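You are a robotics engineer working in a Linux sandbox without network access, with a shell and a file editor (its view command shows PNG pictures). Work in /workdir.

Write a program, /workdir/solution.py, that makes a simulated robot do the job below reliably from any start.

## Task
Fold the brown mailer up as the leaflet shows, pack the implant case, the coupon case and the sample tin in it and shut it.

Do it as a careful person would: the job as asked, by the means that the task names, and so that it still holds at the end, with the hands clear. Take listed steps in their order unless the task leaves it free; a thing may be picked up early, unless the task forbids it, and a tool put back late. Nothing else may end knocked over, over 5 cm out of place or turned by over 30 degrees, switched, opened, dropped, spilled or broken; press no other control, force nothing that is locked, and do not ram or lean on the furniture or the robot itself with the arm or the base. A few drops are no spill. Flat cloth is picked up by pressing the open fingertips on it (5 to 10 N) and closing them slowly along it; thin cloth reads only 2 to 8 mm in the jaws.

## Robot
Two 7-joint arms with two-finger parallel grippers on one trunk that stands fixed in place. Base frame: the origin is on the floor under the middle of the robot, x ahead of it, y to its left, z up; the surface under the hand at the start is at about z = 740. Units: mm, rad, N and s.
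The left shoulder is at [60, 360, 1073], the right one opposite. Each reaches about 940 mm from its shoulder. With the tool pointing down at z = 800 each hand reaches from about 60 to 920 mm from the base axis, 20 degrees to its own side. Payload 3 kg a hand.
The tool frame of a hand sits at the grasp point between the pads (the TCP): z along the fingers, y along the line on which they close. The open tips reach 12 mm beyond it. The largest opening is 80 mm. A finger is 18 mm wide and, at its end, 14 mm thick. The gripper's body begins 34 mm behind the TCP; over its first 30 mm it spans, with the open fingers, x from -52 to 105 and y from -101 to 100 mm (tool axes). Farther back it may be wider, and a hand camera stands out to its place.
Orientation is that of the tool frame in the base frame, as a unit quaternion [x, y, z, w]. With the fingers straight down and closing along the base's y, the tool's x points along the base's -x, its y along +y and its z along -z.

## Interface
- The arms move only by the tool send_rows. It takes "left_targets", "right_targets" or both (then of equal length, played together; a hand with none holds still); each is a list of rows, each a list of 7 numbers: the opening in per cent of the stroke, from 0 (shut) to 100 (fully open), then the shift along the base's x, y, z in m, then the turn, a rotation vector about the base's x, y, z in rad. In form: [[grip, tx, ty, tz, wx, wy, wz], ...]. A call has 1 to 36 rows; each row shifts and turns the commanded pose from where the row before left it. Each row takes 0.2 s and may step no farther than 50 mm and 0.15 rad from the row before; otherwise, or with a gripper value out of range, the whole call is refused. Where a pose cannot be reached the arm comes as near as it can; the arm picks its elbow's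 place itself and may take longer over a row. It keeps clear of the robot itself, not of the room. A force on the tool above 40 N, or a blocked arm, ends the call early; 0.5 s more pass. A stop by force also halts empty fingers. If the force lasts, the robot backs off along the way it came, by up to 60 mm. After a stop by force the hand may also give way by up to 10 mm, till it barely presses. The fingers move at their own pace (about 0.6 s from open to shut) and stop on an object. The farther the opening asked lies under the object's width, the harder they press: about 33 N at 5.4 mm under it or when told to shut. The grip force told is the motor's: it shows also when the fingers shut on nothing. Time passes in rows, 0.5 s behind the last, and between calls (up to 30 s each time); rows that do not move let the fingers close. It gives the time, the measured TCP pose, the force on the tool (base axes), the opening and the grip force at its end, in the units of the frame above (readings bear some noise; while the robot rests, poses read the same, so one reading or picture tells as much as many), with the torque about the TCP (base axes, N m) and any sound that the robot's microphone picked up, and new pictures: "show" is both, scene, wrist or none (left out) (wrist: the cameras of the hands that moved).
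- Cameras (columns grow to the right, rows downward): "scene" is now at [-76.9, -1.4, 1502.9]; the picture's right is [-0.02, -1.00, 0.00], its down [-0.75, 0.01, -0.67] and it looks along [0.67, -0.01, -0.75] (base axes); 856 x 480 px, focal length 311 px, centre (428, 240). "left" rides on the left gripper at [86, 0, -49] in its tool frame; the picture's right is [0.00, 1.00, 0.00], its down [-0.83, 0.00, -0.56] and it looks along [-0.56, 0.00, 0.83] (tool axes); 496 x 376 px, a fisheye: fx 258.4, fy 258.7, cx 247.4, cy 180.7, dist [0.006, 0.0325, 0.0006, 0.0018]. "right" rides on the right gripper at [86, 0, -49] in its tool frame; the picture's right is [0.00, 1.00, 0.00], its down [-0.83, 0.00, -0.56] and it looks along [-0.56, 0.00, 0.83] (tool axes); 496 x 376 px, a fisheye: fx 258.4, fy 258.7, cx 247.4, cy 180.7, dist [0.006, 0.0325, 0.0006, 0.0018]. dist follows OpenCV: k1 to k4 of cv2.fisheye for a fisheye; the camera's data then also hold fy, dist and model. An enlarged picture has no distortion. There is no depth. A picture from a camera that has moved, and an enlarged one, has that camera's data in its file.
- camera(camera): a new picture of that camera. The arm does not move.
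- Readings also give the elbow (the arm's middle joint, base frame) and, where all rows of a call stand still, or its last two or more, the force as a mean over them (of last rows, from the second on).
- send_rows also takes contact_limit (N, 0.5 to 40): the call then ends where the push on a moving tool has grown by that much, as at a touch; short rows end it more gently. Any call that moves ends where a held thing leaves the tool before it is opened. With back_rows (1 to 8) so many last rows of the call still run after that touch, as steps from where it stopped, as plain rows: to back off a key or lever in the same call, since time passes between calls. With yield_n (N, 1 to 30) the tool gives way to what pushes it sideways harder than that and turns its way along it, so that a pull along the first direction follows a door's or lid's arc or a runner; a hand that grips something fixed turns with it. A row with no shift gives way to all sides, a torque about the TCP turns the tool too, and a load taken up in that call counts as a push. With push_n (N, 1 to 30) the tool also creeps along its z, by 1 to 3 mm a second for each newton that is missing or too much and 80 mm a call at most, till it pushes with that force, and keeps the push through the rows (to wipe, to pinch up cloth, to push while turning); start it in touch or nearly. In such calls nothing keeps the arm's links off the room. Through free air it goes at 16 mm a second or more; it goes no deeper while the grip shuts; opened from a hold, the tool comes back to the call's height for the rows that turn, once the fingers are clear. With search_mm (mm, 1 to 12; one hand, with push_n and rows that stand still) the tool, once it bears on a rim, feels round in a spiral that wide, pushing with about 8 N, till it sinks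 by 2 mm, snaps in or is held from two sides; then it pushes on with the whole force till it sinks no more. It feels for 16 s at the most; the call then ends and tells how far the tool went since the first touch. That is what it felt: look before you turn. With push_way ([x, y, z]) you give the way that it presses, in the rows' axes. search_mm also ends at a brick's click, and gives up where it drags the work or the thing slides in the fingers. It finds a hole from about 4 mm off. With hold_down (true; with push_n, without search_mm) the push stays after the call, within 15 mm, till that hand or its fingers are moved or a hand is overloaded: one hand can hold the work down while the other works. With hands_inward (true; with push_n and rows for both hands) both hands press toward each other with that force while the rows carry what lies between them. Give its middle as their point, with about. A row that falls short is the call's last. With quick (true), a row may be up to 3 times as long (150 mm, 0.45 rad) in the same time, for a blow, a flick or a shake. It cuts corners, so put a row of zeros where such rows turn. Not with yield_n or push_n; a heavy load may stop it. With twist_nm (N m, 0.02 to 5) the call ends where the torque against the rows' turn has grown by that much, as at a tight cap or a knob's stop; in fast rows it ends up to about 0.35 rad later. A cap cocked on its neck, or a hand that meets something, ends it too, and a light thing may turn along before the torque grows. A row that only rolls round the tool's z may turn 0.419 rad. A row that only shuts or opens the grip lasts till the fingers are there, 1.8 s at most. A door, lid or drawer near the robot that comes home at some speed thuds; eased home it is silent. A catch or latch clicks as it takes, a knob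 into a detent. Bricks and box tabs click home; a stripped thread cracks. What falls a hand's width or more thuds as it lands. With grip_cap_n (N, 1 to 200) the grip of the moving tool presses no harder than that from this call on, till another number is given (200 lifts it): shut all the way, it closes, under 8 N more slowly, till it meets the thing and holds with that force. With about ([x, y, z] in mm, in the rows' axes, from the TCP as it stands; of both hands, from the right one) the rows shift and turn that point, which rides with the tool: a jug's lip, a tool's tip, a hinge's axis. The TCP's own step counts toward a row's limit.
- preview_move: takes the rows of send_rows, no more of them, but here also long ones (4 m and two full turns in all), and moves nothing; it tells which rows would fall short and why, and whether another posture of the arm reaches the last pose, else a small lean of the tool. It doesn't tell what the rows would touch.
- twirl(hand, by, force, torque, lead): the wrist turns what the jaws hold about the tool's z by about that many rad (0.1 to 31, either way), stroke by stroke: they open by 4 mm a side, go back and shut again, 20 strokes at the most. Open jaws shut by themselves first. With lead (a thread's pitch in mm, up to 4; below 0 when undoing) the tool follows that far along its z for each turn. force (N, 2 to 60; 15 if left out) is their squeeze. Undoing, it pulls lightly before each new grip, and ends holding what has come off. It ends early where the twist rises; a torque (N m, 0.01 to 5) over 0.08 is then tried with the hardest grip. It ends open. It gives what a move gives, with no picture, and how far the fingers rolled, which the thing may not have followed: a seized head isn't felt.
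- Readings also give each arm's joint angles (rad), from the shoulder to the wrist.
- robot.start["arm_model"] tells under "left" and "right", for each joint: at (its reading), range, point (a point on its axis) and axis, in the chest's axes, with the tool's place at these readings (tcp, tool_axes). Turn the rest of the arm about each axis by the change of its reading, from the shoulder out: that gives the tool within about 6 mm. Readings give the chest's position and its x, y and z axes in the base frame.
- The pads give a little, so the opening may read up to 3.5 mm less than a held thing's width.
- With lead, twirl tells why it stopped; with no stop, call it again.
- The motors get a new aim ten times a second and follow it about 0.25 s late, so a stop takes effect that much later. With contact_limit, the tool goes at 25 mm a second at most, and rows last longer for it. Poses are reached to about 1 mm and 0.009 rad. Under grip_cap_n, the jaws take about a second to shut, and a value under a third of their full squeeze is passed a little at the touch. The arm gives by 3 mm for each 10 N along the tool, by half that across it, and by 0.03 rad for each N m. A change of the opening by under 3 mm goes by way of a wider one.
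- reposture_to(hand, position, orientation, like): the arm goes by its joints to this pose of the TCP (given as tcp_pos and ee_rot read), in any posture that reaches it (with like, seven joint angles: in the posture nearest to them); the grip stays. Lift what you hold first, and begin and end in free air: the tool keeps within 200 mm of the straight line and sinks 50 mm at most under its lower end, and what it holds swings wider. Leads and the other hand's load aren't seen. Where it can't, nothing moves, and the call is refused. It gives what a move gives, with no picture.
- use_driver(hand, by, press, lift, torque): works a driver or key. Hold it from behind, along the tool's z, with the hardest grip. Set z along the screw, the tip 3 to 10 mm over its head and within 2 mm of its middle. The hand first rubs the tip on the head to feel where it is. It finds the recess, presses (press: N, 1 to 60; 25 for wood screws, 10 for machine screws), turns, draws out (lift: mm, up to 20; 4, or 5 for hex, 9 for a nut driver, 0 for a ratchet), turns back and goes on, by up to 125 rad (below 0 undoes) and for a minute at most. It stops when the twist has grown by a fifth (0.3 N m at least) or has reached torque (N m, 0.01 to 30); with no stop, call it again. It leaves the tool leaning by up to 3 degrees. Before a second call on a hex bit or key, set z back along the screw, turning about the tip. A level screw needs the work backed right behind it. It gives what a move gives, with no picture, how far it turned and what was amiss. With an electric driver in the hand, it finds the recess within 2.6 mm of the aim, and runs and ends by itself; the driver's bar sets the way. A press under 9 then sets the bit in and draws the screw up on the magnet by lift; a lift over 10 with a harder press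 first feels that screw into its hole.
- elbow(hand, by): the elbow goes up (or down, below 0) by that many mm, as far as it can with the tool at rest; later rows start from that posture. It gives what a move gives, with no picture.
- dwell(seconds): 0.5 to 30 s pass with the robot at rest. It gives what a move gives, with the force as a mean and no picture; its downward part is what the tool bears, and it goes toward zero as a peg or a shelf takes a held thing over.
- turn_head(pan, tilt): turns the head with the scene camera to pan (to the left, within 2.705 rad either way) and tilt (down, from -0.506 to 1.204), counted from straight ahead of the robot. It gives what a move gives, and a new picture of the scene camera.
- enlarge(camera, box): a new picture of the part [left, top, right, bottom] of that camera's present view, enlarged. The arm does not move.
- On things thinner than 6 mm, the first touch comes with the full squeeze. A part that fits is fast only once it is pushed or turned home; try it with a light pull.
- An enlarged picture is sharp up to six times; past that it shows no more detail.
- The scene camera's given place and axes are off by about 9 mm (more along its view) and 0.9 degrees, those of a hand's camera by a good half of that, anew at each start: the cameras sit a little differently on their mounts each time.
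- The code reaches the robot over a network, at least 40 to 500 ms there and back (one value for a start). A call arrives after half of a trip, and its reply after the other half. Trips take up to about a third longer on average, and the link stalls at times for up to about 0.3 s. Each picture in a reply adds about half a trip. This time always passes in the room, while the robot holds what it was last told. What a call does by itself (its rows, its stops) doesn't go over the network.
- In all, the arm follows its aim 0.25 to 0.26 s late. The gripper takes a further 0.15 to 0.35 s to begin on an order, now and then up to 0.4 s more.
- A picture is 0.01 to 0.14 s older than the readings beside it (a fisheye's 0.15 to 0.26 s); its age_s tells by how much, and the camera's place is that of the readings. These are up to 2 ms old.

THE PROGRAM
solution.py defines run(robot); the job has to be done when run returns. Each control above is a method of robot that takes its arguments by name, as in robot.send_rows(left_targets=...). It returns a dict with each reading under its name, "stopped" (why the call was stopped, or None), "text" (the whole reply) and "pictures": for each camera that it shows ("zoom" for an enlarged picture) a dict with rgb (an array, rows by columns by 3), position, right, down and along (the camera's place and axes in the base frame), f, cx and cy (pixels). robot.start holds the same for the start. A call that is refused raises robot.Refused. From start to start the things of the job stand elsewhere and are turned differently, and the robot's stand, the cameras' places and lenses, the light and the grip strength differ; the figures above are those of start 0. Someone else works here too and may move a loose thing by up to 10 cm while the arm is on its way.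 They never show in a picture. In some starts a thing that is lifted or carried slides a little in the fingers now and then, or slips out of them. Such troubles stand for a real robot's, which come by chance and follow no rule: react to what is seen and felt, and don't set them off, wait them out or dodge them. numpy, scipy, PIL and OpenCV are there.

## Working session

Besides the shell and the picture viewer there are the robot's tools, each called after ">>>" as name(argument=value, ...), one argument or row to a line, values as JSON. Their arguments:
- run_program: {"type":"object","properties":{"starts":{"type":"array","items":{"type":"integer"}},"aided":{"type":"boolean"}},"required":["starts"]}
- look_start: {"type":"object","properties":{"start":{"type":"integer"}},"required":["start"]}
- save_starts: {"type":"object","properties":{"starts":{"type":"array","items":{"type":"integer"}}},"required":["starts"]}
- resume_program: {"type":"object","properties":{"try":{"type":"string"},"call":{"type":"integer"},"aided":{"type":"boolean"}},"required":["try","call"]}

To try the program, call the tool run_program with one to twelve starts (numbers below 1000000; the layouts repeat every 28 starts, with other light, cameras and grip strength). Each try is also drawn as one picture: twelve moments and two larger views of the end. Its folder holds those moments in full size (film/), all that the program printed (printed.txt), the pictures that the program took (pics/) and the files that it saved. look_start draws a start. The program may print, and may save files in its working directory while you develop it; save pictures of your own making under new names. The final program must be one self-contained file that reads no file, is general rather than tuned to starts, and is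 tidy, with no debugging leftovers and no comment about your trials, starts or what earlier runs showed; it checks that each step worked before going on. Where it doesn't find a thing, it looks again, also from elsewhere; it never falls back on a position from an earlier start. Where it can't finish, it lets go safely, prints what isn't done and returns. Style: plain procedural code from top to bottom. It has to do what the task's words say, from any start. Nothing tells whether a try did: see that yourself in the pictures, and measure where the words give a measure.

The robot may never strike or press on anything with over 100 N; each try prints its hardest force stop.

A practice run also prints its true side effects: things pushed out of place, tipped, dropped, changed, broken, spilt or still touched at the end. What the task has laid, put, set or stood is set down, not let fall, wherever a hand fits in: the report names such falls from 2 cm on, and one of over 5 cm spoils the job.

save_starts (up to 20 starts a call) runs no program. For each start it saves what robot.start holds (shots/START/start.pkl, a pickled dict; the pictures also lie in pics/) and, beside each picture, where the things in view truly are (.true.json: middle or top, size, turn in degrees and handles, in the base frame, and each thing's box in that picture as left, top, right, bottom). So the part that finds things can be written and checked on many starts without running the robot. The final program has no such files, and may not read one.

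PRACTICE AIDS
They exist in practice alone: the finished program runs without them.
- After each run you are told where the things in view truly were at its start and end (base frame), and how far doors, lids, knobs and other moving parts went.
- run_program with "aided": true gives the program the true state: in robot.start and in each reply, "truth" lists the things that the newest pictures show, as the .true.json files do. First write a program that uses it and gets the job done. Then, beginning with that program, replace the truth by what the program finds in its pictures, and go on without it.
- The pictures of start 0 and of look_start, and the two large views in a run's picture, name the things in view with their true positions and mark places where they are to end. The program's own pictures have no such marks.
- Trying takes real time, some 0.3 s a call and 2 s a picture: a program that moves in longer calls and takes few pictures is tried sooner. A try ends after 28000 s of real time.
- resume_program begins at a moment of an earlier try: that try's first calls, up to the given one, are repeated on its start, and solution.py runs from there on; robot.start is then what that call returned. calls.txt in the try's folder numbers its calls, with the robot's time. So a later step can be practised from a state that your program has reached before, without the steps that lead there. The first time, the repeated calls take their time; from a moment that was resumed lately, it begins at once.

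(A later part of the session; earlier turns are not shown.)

```bash
cd /workdir; ls; ls dev; wc -l dev/*.py
```

```text
dev
last.sh
mk.sh
mont.py
pics
rect.py
runs
shots
show.py
solution.py
start0
arm.py
card.py
e1.py
e10.py
e11.py
e12.py
e13.py
e14.py
e15.py
e16.py
e17.py
e18.py
e19.py
e2.py
e20.py
e21.py
e22.py
e23.py
e24.py
e25.py
e26.py
e27.py
e28.py
e29.py
e3.py
e30.py
e31.py
e32.py
e4.py
e5.py
e6.py
e7.py
e8.py
e9.py
edge.py
geo.py
handview.py
lib0.py
lib1.py
rectall.py
steps.py
t_arm.py
   66 dev/arm.py
   29 dev/card.py
   19 dev/e1.py
   26 dev/e10.py
   24 dev/e11.py
   12 dev/e12.py
   21 dev/e13.py
   21 dev/e14.py
   13 dev/e15.py
   16 dev/e16.py
   13 dev/e17.py
   17 dev/e18.py
    9 dev/e19.py
   30 dev/e2.py
   21 dev/e20.py
   11 dev/e21.py
   16 dev/e22.py
   20 dev/e23.py
   20 dev/e24.py
    5 dev/e25.py
    5 dev/e26.py
    6 dev/e27.py
   17 dev/e28.py
    3 dev/e29.py
   23 dev/e3.py
    3 dev/e30.py
    3 dev/e31.py
   10 dev/e32.py
   15 dev/e4.py
   13 dev/e5.py
   14 dev/e6.py
   15 dev/e7.py
   24 dev/e8.py
    5 dev/e9.py
   12 dev/edge.py
   47 dev/geo.py
   21 dev/handview.py
  133 dev/lib0.py
   66 dev/lib1.py
   13 dev/rectall.py
  235 dev/steps.py
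   12 dev/t_arm.py
 1104 total
```

```bash
cd /workdir; cat dev/lib0.py dev/arm.py dev/card.py dev/lib1.py
```

```text
import numpy as np, cv2
from scipy.spatial.transform import Rotation as Rot, Slerp
np.set_printoptions(precision=1, suppress=True, linewidth=200)
S = {}
DOWN = Rot.from_quat([0, 1, 0, 0])
def A(*a): return np.array(a, float)
def begin(robot):
    S['robot'] = robot; S['r'] = robot.start
    S['grip'] = {h: min(100, max(0, robot.start[h + '_grip_width'] / 0.8)) for h in ('left', 'right')}
    for h in S['grip']:
        if S['grip'][h] < 6: S['grip'][h] = 0
def call(name, **kw):
    r = getattr(S['robot'], name)(**kw)
    S['n'] = S.get('n', 0) + 1
    if 'left_tcp_pos' in r: S['r'] = r
    return r
def pose(h):
    r = S['r']; return A(*r[h + '_tcp_pos']), Rot.from_quat(r[h + '_ee_rot'])
def rep(tag='',hands='lr'):
    r = S['r']
    print('#%d %s t=%.1f' % (S.get('n',0), tag, r['clock']), *['| %s %s F%s w%.1f' % (h[0], A(*r[h + '_tcp_pos']), A(*r[h + '_contact_force']), r[h+'_grip_width']) for h in ('left', 'right') if h[0] in hands])
    for l in r['text'].split('\n'):
        if not any(l.startswith(k) for k in ('clock','left_','right_','chest','head pan','left joints','right joints')): print('    >', l[:110])
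def play(paths, **kw):
    """paths: hand -> list of (p, R) one per row"""
    n = max(len(v) for v in paths.values())
    rows = {}
    for h, path in paths.items():
        p, R = pose(h); rr = []
        for i in range(n):
            w = path[min(i, len(path) - 1)]
            if len(w) > 2: S['grip'][h] = w[2]
            rr.append([float(S['grip'][h]), *((w[0] - p) / 1000).tolist(), *(w[1] * R.inv()).as_rotvec().tolist()])
            p, R = w[0], w[1]
        rows[h] = rr
    for i in range(0, n, 36):
        r = call('send_rows', **{h + '_targets': rr[i:i + 36] for h, rr in rows.items()}, **kw)
        if r['stopped']: break
    return r
def line(p0, R0, p1, R1, step=40, turn=0.13, n=None):
    w = (R1 * R0.inv()).as_rotvec()
    n = n or max(1, int(np.ceil(max(np.linalg.norm(p1 - p0) / step, np.linalg.norm(w) / turn))))
    return [(p0 + (p1 - p0) * k / n, Rot.from_rotvec(w * k / n) * R0) for k in range(1, n + 1)]
def route(h, pts, step=40, turn=0.13):
    p, R = pose(h); out = []
    for w in pts:
        q, Q = w[0], (w[1] if w[1] is not None else R)
        seg = line(p, R, A(*q), Q, w[3] if len(w)>3 else step, turn)
        if len(w) > 2 and w[2] is not None: seg = [s + (w[2],) for s in seg]
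        out += seg; p, R = A(*q), Q
    return out
def move(h, *pts, step=40, **kw):
    return play({h: route(h, pts, step)}, **kw)
def Rz(d): return Rot.from_euler('z', d, degrees=True)
def Rx(d): return Rot.from_euler('x', d, degrees=True)
def Ry(d): return Rot.from_euler('y', d, degrees=True)
def project(pic, P):
    d = np.atleast_2d(P) - A(*pic['position'])
    x, y, z = d @ A(*pic['right']), d @ A(*pic['down']), d @ A(*pic['along'])
    if pic.get('model') == 'fisheye':
        r = np.hypot(x, y) + 1e-9; t = np.arctan2(r, z); k = pic['dist']
        s = t * (1 + k[0] * t**2 + k[1] * t**4 + k[2] * t**6 + k[3] * t**8) / r
        return np.c_[pic['cx'] + pic['f'] * x * s, pic['cy'] + pic['fy'] * y * s]
    return np.c_[pic['cx'] + pic['f'] * x / z, pic['cy'] + pic.get('fy', pic['f']) * y / z]
def zoom_at(P, half=200, cam='scene'):
    pic = S.get('scene') or S['robot'].start['pictures']['scene']
    c = project(pic, P)[0]
    w = half * pic['f'] / np.linalg.norm(A(*P) - pic['position']); h = w * 480 / 856
    return call('enlarge', camera=cam, box=[int(c[0] - w), int(c[1] - h), int(c[0] + w), int(c[1] + h)])
def angles(r):
    print('    angles:', {t['name'].replace('brown mailer ', ''): t['now'] for t in r.get('truth', []) if 'now' in t}, [(t['centre'], t['yaw'], t['tilt']) for t in r.get('truth', []) if t['name'] == 'brown mailer'])

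def raw(h, rows, **kw):
    return call('send_rows', **{h+'_targets': [[S['grip'][h], *(np.array(w[:3])/1000).tolist(), *(list(w[3:]) or [0,0,0])] for w in rows]}, **kw)
ZT = 740.0
def set_box(r):
    t = [t for t in r['truth'] if t['name'] == 'brown mailer'][0]
    S['c'] = A(t['centre'][0], t['centre'][1], ZT); S['Rb'] = Rz(t['yaw'])
def B(u, v, z): return S['c'] + S['Rb'].apply([u, v, z])
def Bv(u, v, z): return S['Rb'].apply([u, v, z])
def inB(p): return S['Rb'].inv().apply(A(*p) - S['c'])
def tool(cam, lean=0, toward=0):
    """camera side at azimuth cam (box frame), body leaning toward azimuth toward"""
    t = np.radians(toward)
    return S['Rb'] * Rot.from_rotvec(np.radians(lean) * A(-np.sin(t), np.cos(t), 0)) * Rz(cam - 180) * DOWN
def at(P, R, local): return A(*P) - R.apply(local)
def repb(tag='', hands='lr'):
    r = S['r']
    print('#%d %s t=%.1f' % (S.get('n',0), tag, r['clock']), *['| %s %s F%s w%.1f' % (h[0], inB(A(*r[h + '_tcp_pos'])+pose(h)[1].apply([0,0,12])), S['Rb'].inv().apply(r[h + '_contact_force']), r[h+'_grip_width']) for h in ('left', 'right') if h[0] in hands])
    for l in r['text'].split('\n'):
        if not any(l.startswith(k) for k in ('clock','left_','right_','chest','head pan','left joints','right joints','stops so far')): print('    >', l[:130])
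def look(half=200, P=(0,0,30)):
    r = zoom_at(B(*P), half)
    print('    ang:', {t['name'].replace('brown mailer ', ''): t['now'] for t in r.get('truth', []) if abs(t.get('now',0))>0.4}, [(t['centre'], t['yaw'], t['tilt']) for t in r.get('truth', []) if t['name'] == 'brown mailer'])
    return r
def force(h): return S['Rb'].inv().apply(S['r'][h+'_contact_force'])
def resume(robot):
    begin(robot)
    r=call('camera',camera='scene'); S['scene']=r['pictures']['scene']; set_box(r)
def mean(h,n=8):
    raw(h,[[0,0,0]]*n); return force(h)
SHORT={'front wall':'F','back wall':'B','lid':'Lid','tuck flap':'T','left front ear':'eLF','right front ear':'eRF','left back ear':'eLB','right back ear':'eRB','left outer wall':'oL','right outer wall':'oR','left wall top':'tL','right wall top':'tR','left inner wall':'iL','right inner wall':'iR','left lid wing':'wL','right lid wing':'wR'}
def look(half=200, P=(0,0,30), tag='', setbox=False):
    r = zoom_at(B(*P), half)
    T = r.get('truth', [])
    print('    %s #%d ang:' % (tag, S['n']), ' '.join('%s=%.0f' % (SHORT.get(t['name'].replace('brown mailer ', ''), t['name']), t['now']) for t in T if abs(t.get('now',0))>0.6), *['box %s yaw %.0f tilt %s' % (inB(t['centre']), t['yaw'], t['tilt']) for t in T if t['name'] == 'brown mailer'])
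    if setbox: set_box(r)
    return r
def tip(P, R, local=(0,0,12.3)): return at(B(*P), R, local)
def touch(h, n=22):
    raw(h, [[0,0,-1]]*n, contact_limit=2)
def hold(h, N=25):
    touch(h); raw(h, [[0,0,0]]*6, push_n=N, hold_down=True, push_way=[0,0,-1])
def arc_rows(out, L, degs):
    th = np.radians(degs); o = A(*out, 0)
    return [Bv(*(o*L*(np.cos(b)-np.cos(a)) + A(0,0,L*(np.sin(b)-np.sin(a))))) for a,b in zip(th,th[1:])]
def load(h, out, N):
    way = Bv(-out[0], -out[1], 0).tolist()
    for i in range(4):
        raw(h, [[0,0,0]]*6, push_n=N, push_way=way); f = force(h)[:2] @ A(*out)
        if f > 0.75*N: break
    return way
def touch(h, N=3, **kw):
    for i in range(4):
        raw(h, [[0,0,0]]*5, push_n=N, push_way=[0,0,-1], **kw)
        if force(h)[2] > 0.6*N: return
    print('no touch')
def hold(h, N=25):
    touch(h); touch(h, N, hold_down=True)
def edge_lift(h, out, L, gap, degs=(0,10,19,27,35), over=(2.5,5,6.5,7,7)):
    o = A(*out, 0); th = np.radians(degs)
    pts = [o*(-gap-over[0])*k for k in (0,0.4,0.8,1,1)] + [o*(-gap - w + L*(np.cos(t)-1)) + A(0,0,L*np.sin(t)) for t, w in zip(th[1:], over[1:])]
    return raw(h, [Bv(*(b-a)) for a, b in zip(pts, pts[1:])])
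SIDE = {'left': 1, 'right': -1}
def other(h): return 'left' if h == 'right' else 'right'
def rodrigues(a, t):
    K = np.array([[0, -a[2], a[1]], [a[2], 0, -a[0]], [-a[1], a[0], 0]])
    return np.eye(3) + np.sin(t) * K + (1 - np.cos(t)) * K @ K
def arm_setup(start):
    S['arm'] = {}
    C, c = np.array(start['chest axes']).T, A(*start['chest position'])
    for h, m in start['arm_model'].items():
        if h not in SIDE: continue
        ax = np.array(m['axis']) @ C.T
        S['arm'][h] = dict(at=A(*m['at']), lim=np.array(m['range']), pt=np.array(m['point']) @ C.T + c, ax=ax / np.linalg.norm(ax, axis=1)[:, None],
                           tcp=C @ A(*m['tcp']) + c, R=C @ np.array(m['tool_axes']).T)
def fk(h, q):
    m = S['arm'][h]; R, t = np.eye(3), np.zeros(3); pts, axes = [], []
    for p, a, d in zip(m['pt'], m['ax'], q - m['at']):
        pts.append(R @ p + t); axes.append(R @ a)
        Q = rodrigues(a, d); t = t + R @ (p - Q @ p); R = R @ Q
    return np.array(pts), np.array(axes), R @ m['tcp'] + t, R @ m['R']
def swivel(h, pts):
    d = pts[4] - pts[0]; d /= np.linalg.norm(d)
    out = np.cross([0, 0, 1], d); out /= np.linalg.norm(out); up = np.cross(d, out)
    e = pts[3] - pts[0]
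    return np.arctan2(SIDE[h] * e @ out, e @ up)
def ik(h, p, R, q, tilt=None, n=40):
    lim = S['arm'][h]['lim']; M = R.as_matrix(); q = q.copy()
    for _ in range(n):
        pts, axes, t, T = fk(h, q)
        e = np.r_[(p - t) / 300, Rot.from_matrix(M @ T.T).as_rotvec()]
        J = np.vstack([np.cross(axes, t - pts).T / 300, axes.T])
        if tilt is not None:
            s = swivel(h, pts)
            g = [(swivel(h, fk(h, q + 1e-4 * np.eye(7)[i])[0]) - s) / 1e-4 if i < 4 else 0 for i in range(7)]
            J, e = np.vstack([J, g]), np.r_[e, tilt - s]
        if np.abs(e).max() < 1e-3: return q
        dq = J.T @ np.linalg.solve(J @ J.T + 1e-3 * np.eye(len(e)), e)
        q = np.clip(q + dq / max(1, np.abs(dq).max() / 0.5), lim[:, 0], lim[:, 1])
    return None
def margin(h, q):
    lim = S['arm'][h]['lim']; return np.minimum(q - lim[:, 0], lim[:, 1] - q)
def posture(h, p, R, tilts=(15, 5, 25, 35, -5)):
    best = None
    for k, tilt in enumerate(tilts):
        for q7 in (-2.4, -0.8, 0.8):
            q = ik(h, p, R, A(0.2, 0.3, 0.2, 2.0, 0, 1.0, q7), np.radians(tilt))
            if q is None: continue
            cost = 0.1 * k + np.sum(np.maximum(0, 0.5 - margin(h, q)) ** 2) * 4 + 0.05 * (q[0] ** 2 + q[2] ** 2)
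            if best is None or cost < best[0]: best = cost, q
    return None if best is None else best[1]
def spheres(h, q):
    pts, axes, t, T = fk(h, q); z = T[:, 2]
    seg = [(pts[1], pts[3], 65), (pts[3], pts[4], 62), (pts[4], t - 207 * z, 58), (t - 250 * z, t - 130 * z, 52)]
    return [(a + (b - a) * s, r) for a, b, r in seg for s in np.linspace(0, 1, 8)]
def gap(ql, qr):
    a, b = spheres('left', ql), spheres('right', qr)
    return min(np.linalg.norm(p - q) - r - s for p, r in a for q, s in b)
def joints(h): return A(*S['r'][h + '_joint angles'])
def goto(h, p, R, grip=None):
    if 'arm' not in S: arm_setup(S['robot'].start if 'arm_model' in S['robot'].start else ARM0)
    q = posture(h, p, R)
    if grip is not None and grip != S['grip'][h]:
        S['grip'][h] = grip; raw(h, [[0, 0, 0]])
    r = call('reposture_to', hand=h, position=[float(x) for x in p], orientation=R.as_quat().tolist(), like=q.tolist())
    if np.abs(joints(h) - q).max() > 0.3: print('   posture differs', h, q, joints(h))
    return r
ARM0 = {'arm_model': {'left': {'at': [0.1302, 0.07208, 0.07906, 1.95547, -0.00628, 1.11422, 0.21223], 'range': [[-2.86234, 2.86234], [-1.72788, 1.72788], [-2.86234, 2.86234], [0.10472, 3.03687], [-2.86234, 2.86234], [-0.57596, 3.12414], [-3.64774, 2.07694]], 'point': [[60.0, 360.0, 0.0], [60.0, 360.0, 0.0], [82.6, 357.0, 315.2], [163.1, 339.9, 309.3], [535.7, 260.3, 214.0], [535.7, 260.3, 214.0], [621.7, 241.8, 107.0]], 'axis': [[0.0, 0.0, -1.0], [0.1298, 0.9915, 0.0], [-0.0714, 0.0094, -0.9974], [0.2076, 0.9782, -0.0057], [-0.8775, 0.1888, 0.4409], [0.2104, 0.9776, 0.0], [0.0, 0.0, 1.0]], 'slides': [False, False, False, False, False, False, False], 'tcp': [621.7, 241.8, 7.0], 'tool_axes': [[-1.0, -0.0004, 0.0], [-0.0004, 1.0, 0.0], [0.0, 0.0, -1.0]]}, 'right':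 {'at': [0.08988, -0.07086, 0.07679, 2.39267, 0.0075, 0.81961, 0.16092], 'range': [[-2.86234, 2.86234], [-1.72788, 1.72788], [-2.86234, 2.86234], [0.10472, 3.03687], [-2.86234, 2.86234], [-0.57596, 3.12414], [-3.64774, 2.07694]], 'point': [[60.0, -360.0, 0.0], [60.0, -360.0, 0.0], [37.7, -362.0, 315.2], [118.9, -348.3, 321.0], [451.4, -293.6, 119.2], [451.4, -293.6, 119.2], [538.2, -279.5, 12.2]], 'axis': [[0.0, 0.0, 1.0], [-0.0897, 0.996, 0.0], [-0.0705, -0.0063, 0.9975], [-0.1656, 0.9862, -0.0054], [0.7214, 0.1174, -0.6825], [-0.1606, 0.987, 0.0], [0.0, 0.0, -1.0]], 'slides': [False, False, False, False, False, False, False], 'tcp': [538.2, -279.5, -87.8], 'tool_axes': [[-1.0, -0.0003, 0.0], [-0.0003, 1.0, 0.0], [0.0, 0.0, -1.0]]}}, 'chest axes': [[1.0, 0.0004, 0.0], [-0.0004, 1.0, 0.0], [0.0, 0.0, 1.0]], 'chest position': [-0.1, 0.1, 1073.0]}
def mirror(poly): return [(-u, v) for u, v in poly][::-1]
def rect(u0, u1, v0, v1): return [(u0, v0), (u1, v0), (u1, v1), (u0, v1)]
def make_panels():
    P = {'base': (None, None, None, rect(-93.5, 93.5, -51.5, 51.5)),
         'F': ('base', (0, -51.5), (-1, 0), rect(-90, 90, -120.5, -51.5)),
         'B': ('base', (0, 51.5), (1, 0), rect(-90, 90, 51.5, 120.5)),
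         'Lid': ('B', (0, 120.5), (1, 0), rect(-82, 82, 120.5, 220)),
         'T': ('Lid', (0, 220), (1, 0), [(-76.7, 220), (76.7, 220), (76.7, 262), (74, 272), (67, 279.3), (57, 282), (-57, 282), (-67, 279.3), (-74, 272), (-76.7, 262)])}
    ear = [(90, 54), (137.4, 54), (137.4, 103), (113, 117), (90, 118)]
    for s, n in ((1, 'R'), (-1, 'L')):
        m = (lambda p: p) if s > 0 else mirror
        P['e' + n + 'B'] = ('B', (s * 90, 0), (0, -s), m(ear))
        P['e' + n + 'F'] = ('F', (s * 90, 0), (0, -s), m([(u, -v) for u, v in ear][::-1]))
        P['o' + n] = ('base', (s * 93.5, 0), (0, -s), m(rect(93.5, 162.5, -52.5, 52.5)))
        P['t' + n] = ('o' + n, (s * 162.5, 0), (0, -s), m(rect(162.5, 169.3, -50, 50)))
        P['i' + n] = ('t' + n, (s * 169.3, 0), (0, -s), m([(169.3, -48.3), (236, -45.5), (236, 45.5), (169.3, 48.3)]))
        P['w' + n] = ('Lid', (s * 82, 0), (0, -s), m([(82, 122), (100, 125), (116, 133), (131, 146), (142.3, 163), (142.3, 192), (82, 212.5)]))
    return P
PANELS = make_panels()
def frames(ang):
    """panel -> (R, t): flat point (u, v, z) -> box frame"""
    out = {}
    for n, (parent, p, a, _) in PANELS.items():
        if parent is None: out[n] = np.eye(3), np.zeros(3); continue
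        Q = rodrigues(A(*a, 0), np.radians(ang.get(n, 0))); p = A(*p, 1.5); R, t = out[parent]
        out[n] = R @ Q, t + R @ (p - Q @ p)
    return out
def on(n, u, v, ang, z=1.5):
    R, t = frames(ang)[n]; return R @ A(u, v, z) + t
def aim(h):
    return S.setdefault('aim', {}).get(h) or pose(h)
def sync(h):
    p, R = pose(h); F = A(*S['r'][h + '_contact_force'])
    if np.linalg.norm(F) < 2: F = 0 * F
    z = R.apply([0, 0, 1])
    S.setdefault('aim', {})[h] = (p - 0.15 * F - 0.15 * z * (F @ z), R)
def play(paths, **kw):
    rows = {}
    for h in paths:
        fine, last = [], aim(h)
        for w in paths[h]: fine += [x + tuple(w[2:3]) for x in line(last[0], last[1], w[0], w[1], 45, 0.14)]; last = w
        paths[h] = fine
    n = max(len(v) for v in paths.values())
    for h, path in paths.items():
        p, R = aim(h); rows[h] = []
        for i in range(n):
            w = path[min(i, len(path) - 1)]
            if len(w) > 2 and w[2] is not None: S['grip'][h] = w[2]
            rows[h].append([float(S['grip'][h]), *((w[0] - p) / 1000).tolist(), *(w[1] * R.inv()).as_rotvec().tolist()])
            p, R = w[0], w[1]
        S['aim'][h] = (p, R)
    for i in range(0, n, 36):
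        r = call('send_rows', **{h + '_targets': rr[i:i + 36] for h, rr in rows.items()}, **kw)
        if r['stopped']: break
    for h in paths:
        if r['stopped'] or 'push_n' in kw or 'yield_n' in kw or np.linalg.norm(pose(h)[0] - aim(h)[0]) > 12: sync(h)
    if r['stopped'] and 'contact_limit' not in kw or 'out of reach' in r['text']: repb('TROUBLE')
    return r
def route(h, pts, step=40, turn=0.13):
    p, R = aim(h); out = []
    for w in pts:
        q, Q = w[0], (w[1] if w[1] is not None else R)
        seg = line(p, R, A(*q), Q, w[3] if len(w) > 3 else step, turn)
        if len(w) > 2 and w[2] is not None: seg = [s + (w[2],) for s in seg]
        out += seg; p, R = A(*q), Q
    return out
def raw(h, rows, **kw):
    p, R = aim(h); path = []
    for w in rows: p = p + A(*w[:3]); path.append((p, R))
    return play({h: path}, **kw)
def grip(h, g, n=3, **kw):
    S['grip'][h] = g; return raw(h, [[0, 0, 0]] * n, **kw)
def rise(h, z):
    p, R = aim(h)
    if p[2] < ZT + z: move(h, (A(p[0], p[1], ZT + z), R), step=30)
_goto = goto
def goto(h, p, R, grip=None):
    r = _goto(h, p, R, grip); S.setdefault('aim', {})[h] = (A(*p), R); return r
def home(h, z=260):
    rise(h, z); goto(h, A(430, SIDE[h] * 400, ZT + z + 20), DOWN)
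def truth(name):
    return [t for t in S['T'] if t['name'] == name][0]
def see(tag='', half=260, P=(0, 40, 40), setbox=True):
    r = look(half, P, tag, setbox and True); S['T'] = r['truth']
    S.setdefault('ang', {}).update({SHORT.get(t['name'].replace('brown mailer ', '')): t['now'] for t in r['truth'] if 'now' in t})
def set_box(r):
    T = [t for t in r['truth'] if t['name'] == 'brown mailer']
    if T: t = T[0]; S['c'] = A(t['centre'][0], t['centre'][1], ZT); S['Rb'] = Rz(t['yaw'])
def holder(h, P, R, N, g=0, z=120):
    goto(h, tip((P[0], P[1], z), R), R, g); move(h, (tip((P[0], P[1], 13), R), R), step=25); hold(h, N)
def shift_item(h, name, to):
    t = truth(name); R = Rz((t['yaw'] + 90) % 180 - 90) * DOWN; p = A(*t['centre'][:2], ZT + 18)
    goto(h, p + (0, 0, 90), R, 100); move(h, (p, R), step=20); grip(h, 0)
    move(h, (p + (0, 0, 30), R), (A(*to, ZT + 48), R), (A(*to, ZT + 19), R, None, 10)); grip(h, 100); rise(h, 130)
def hold_for(h, N): hold(h, N)
```

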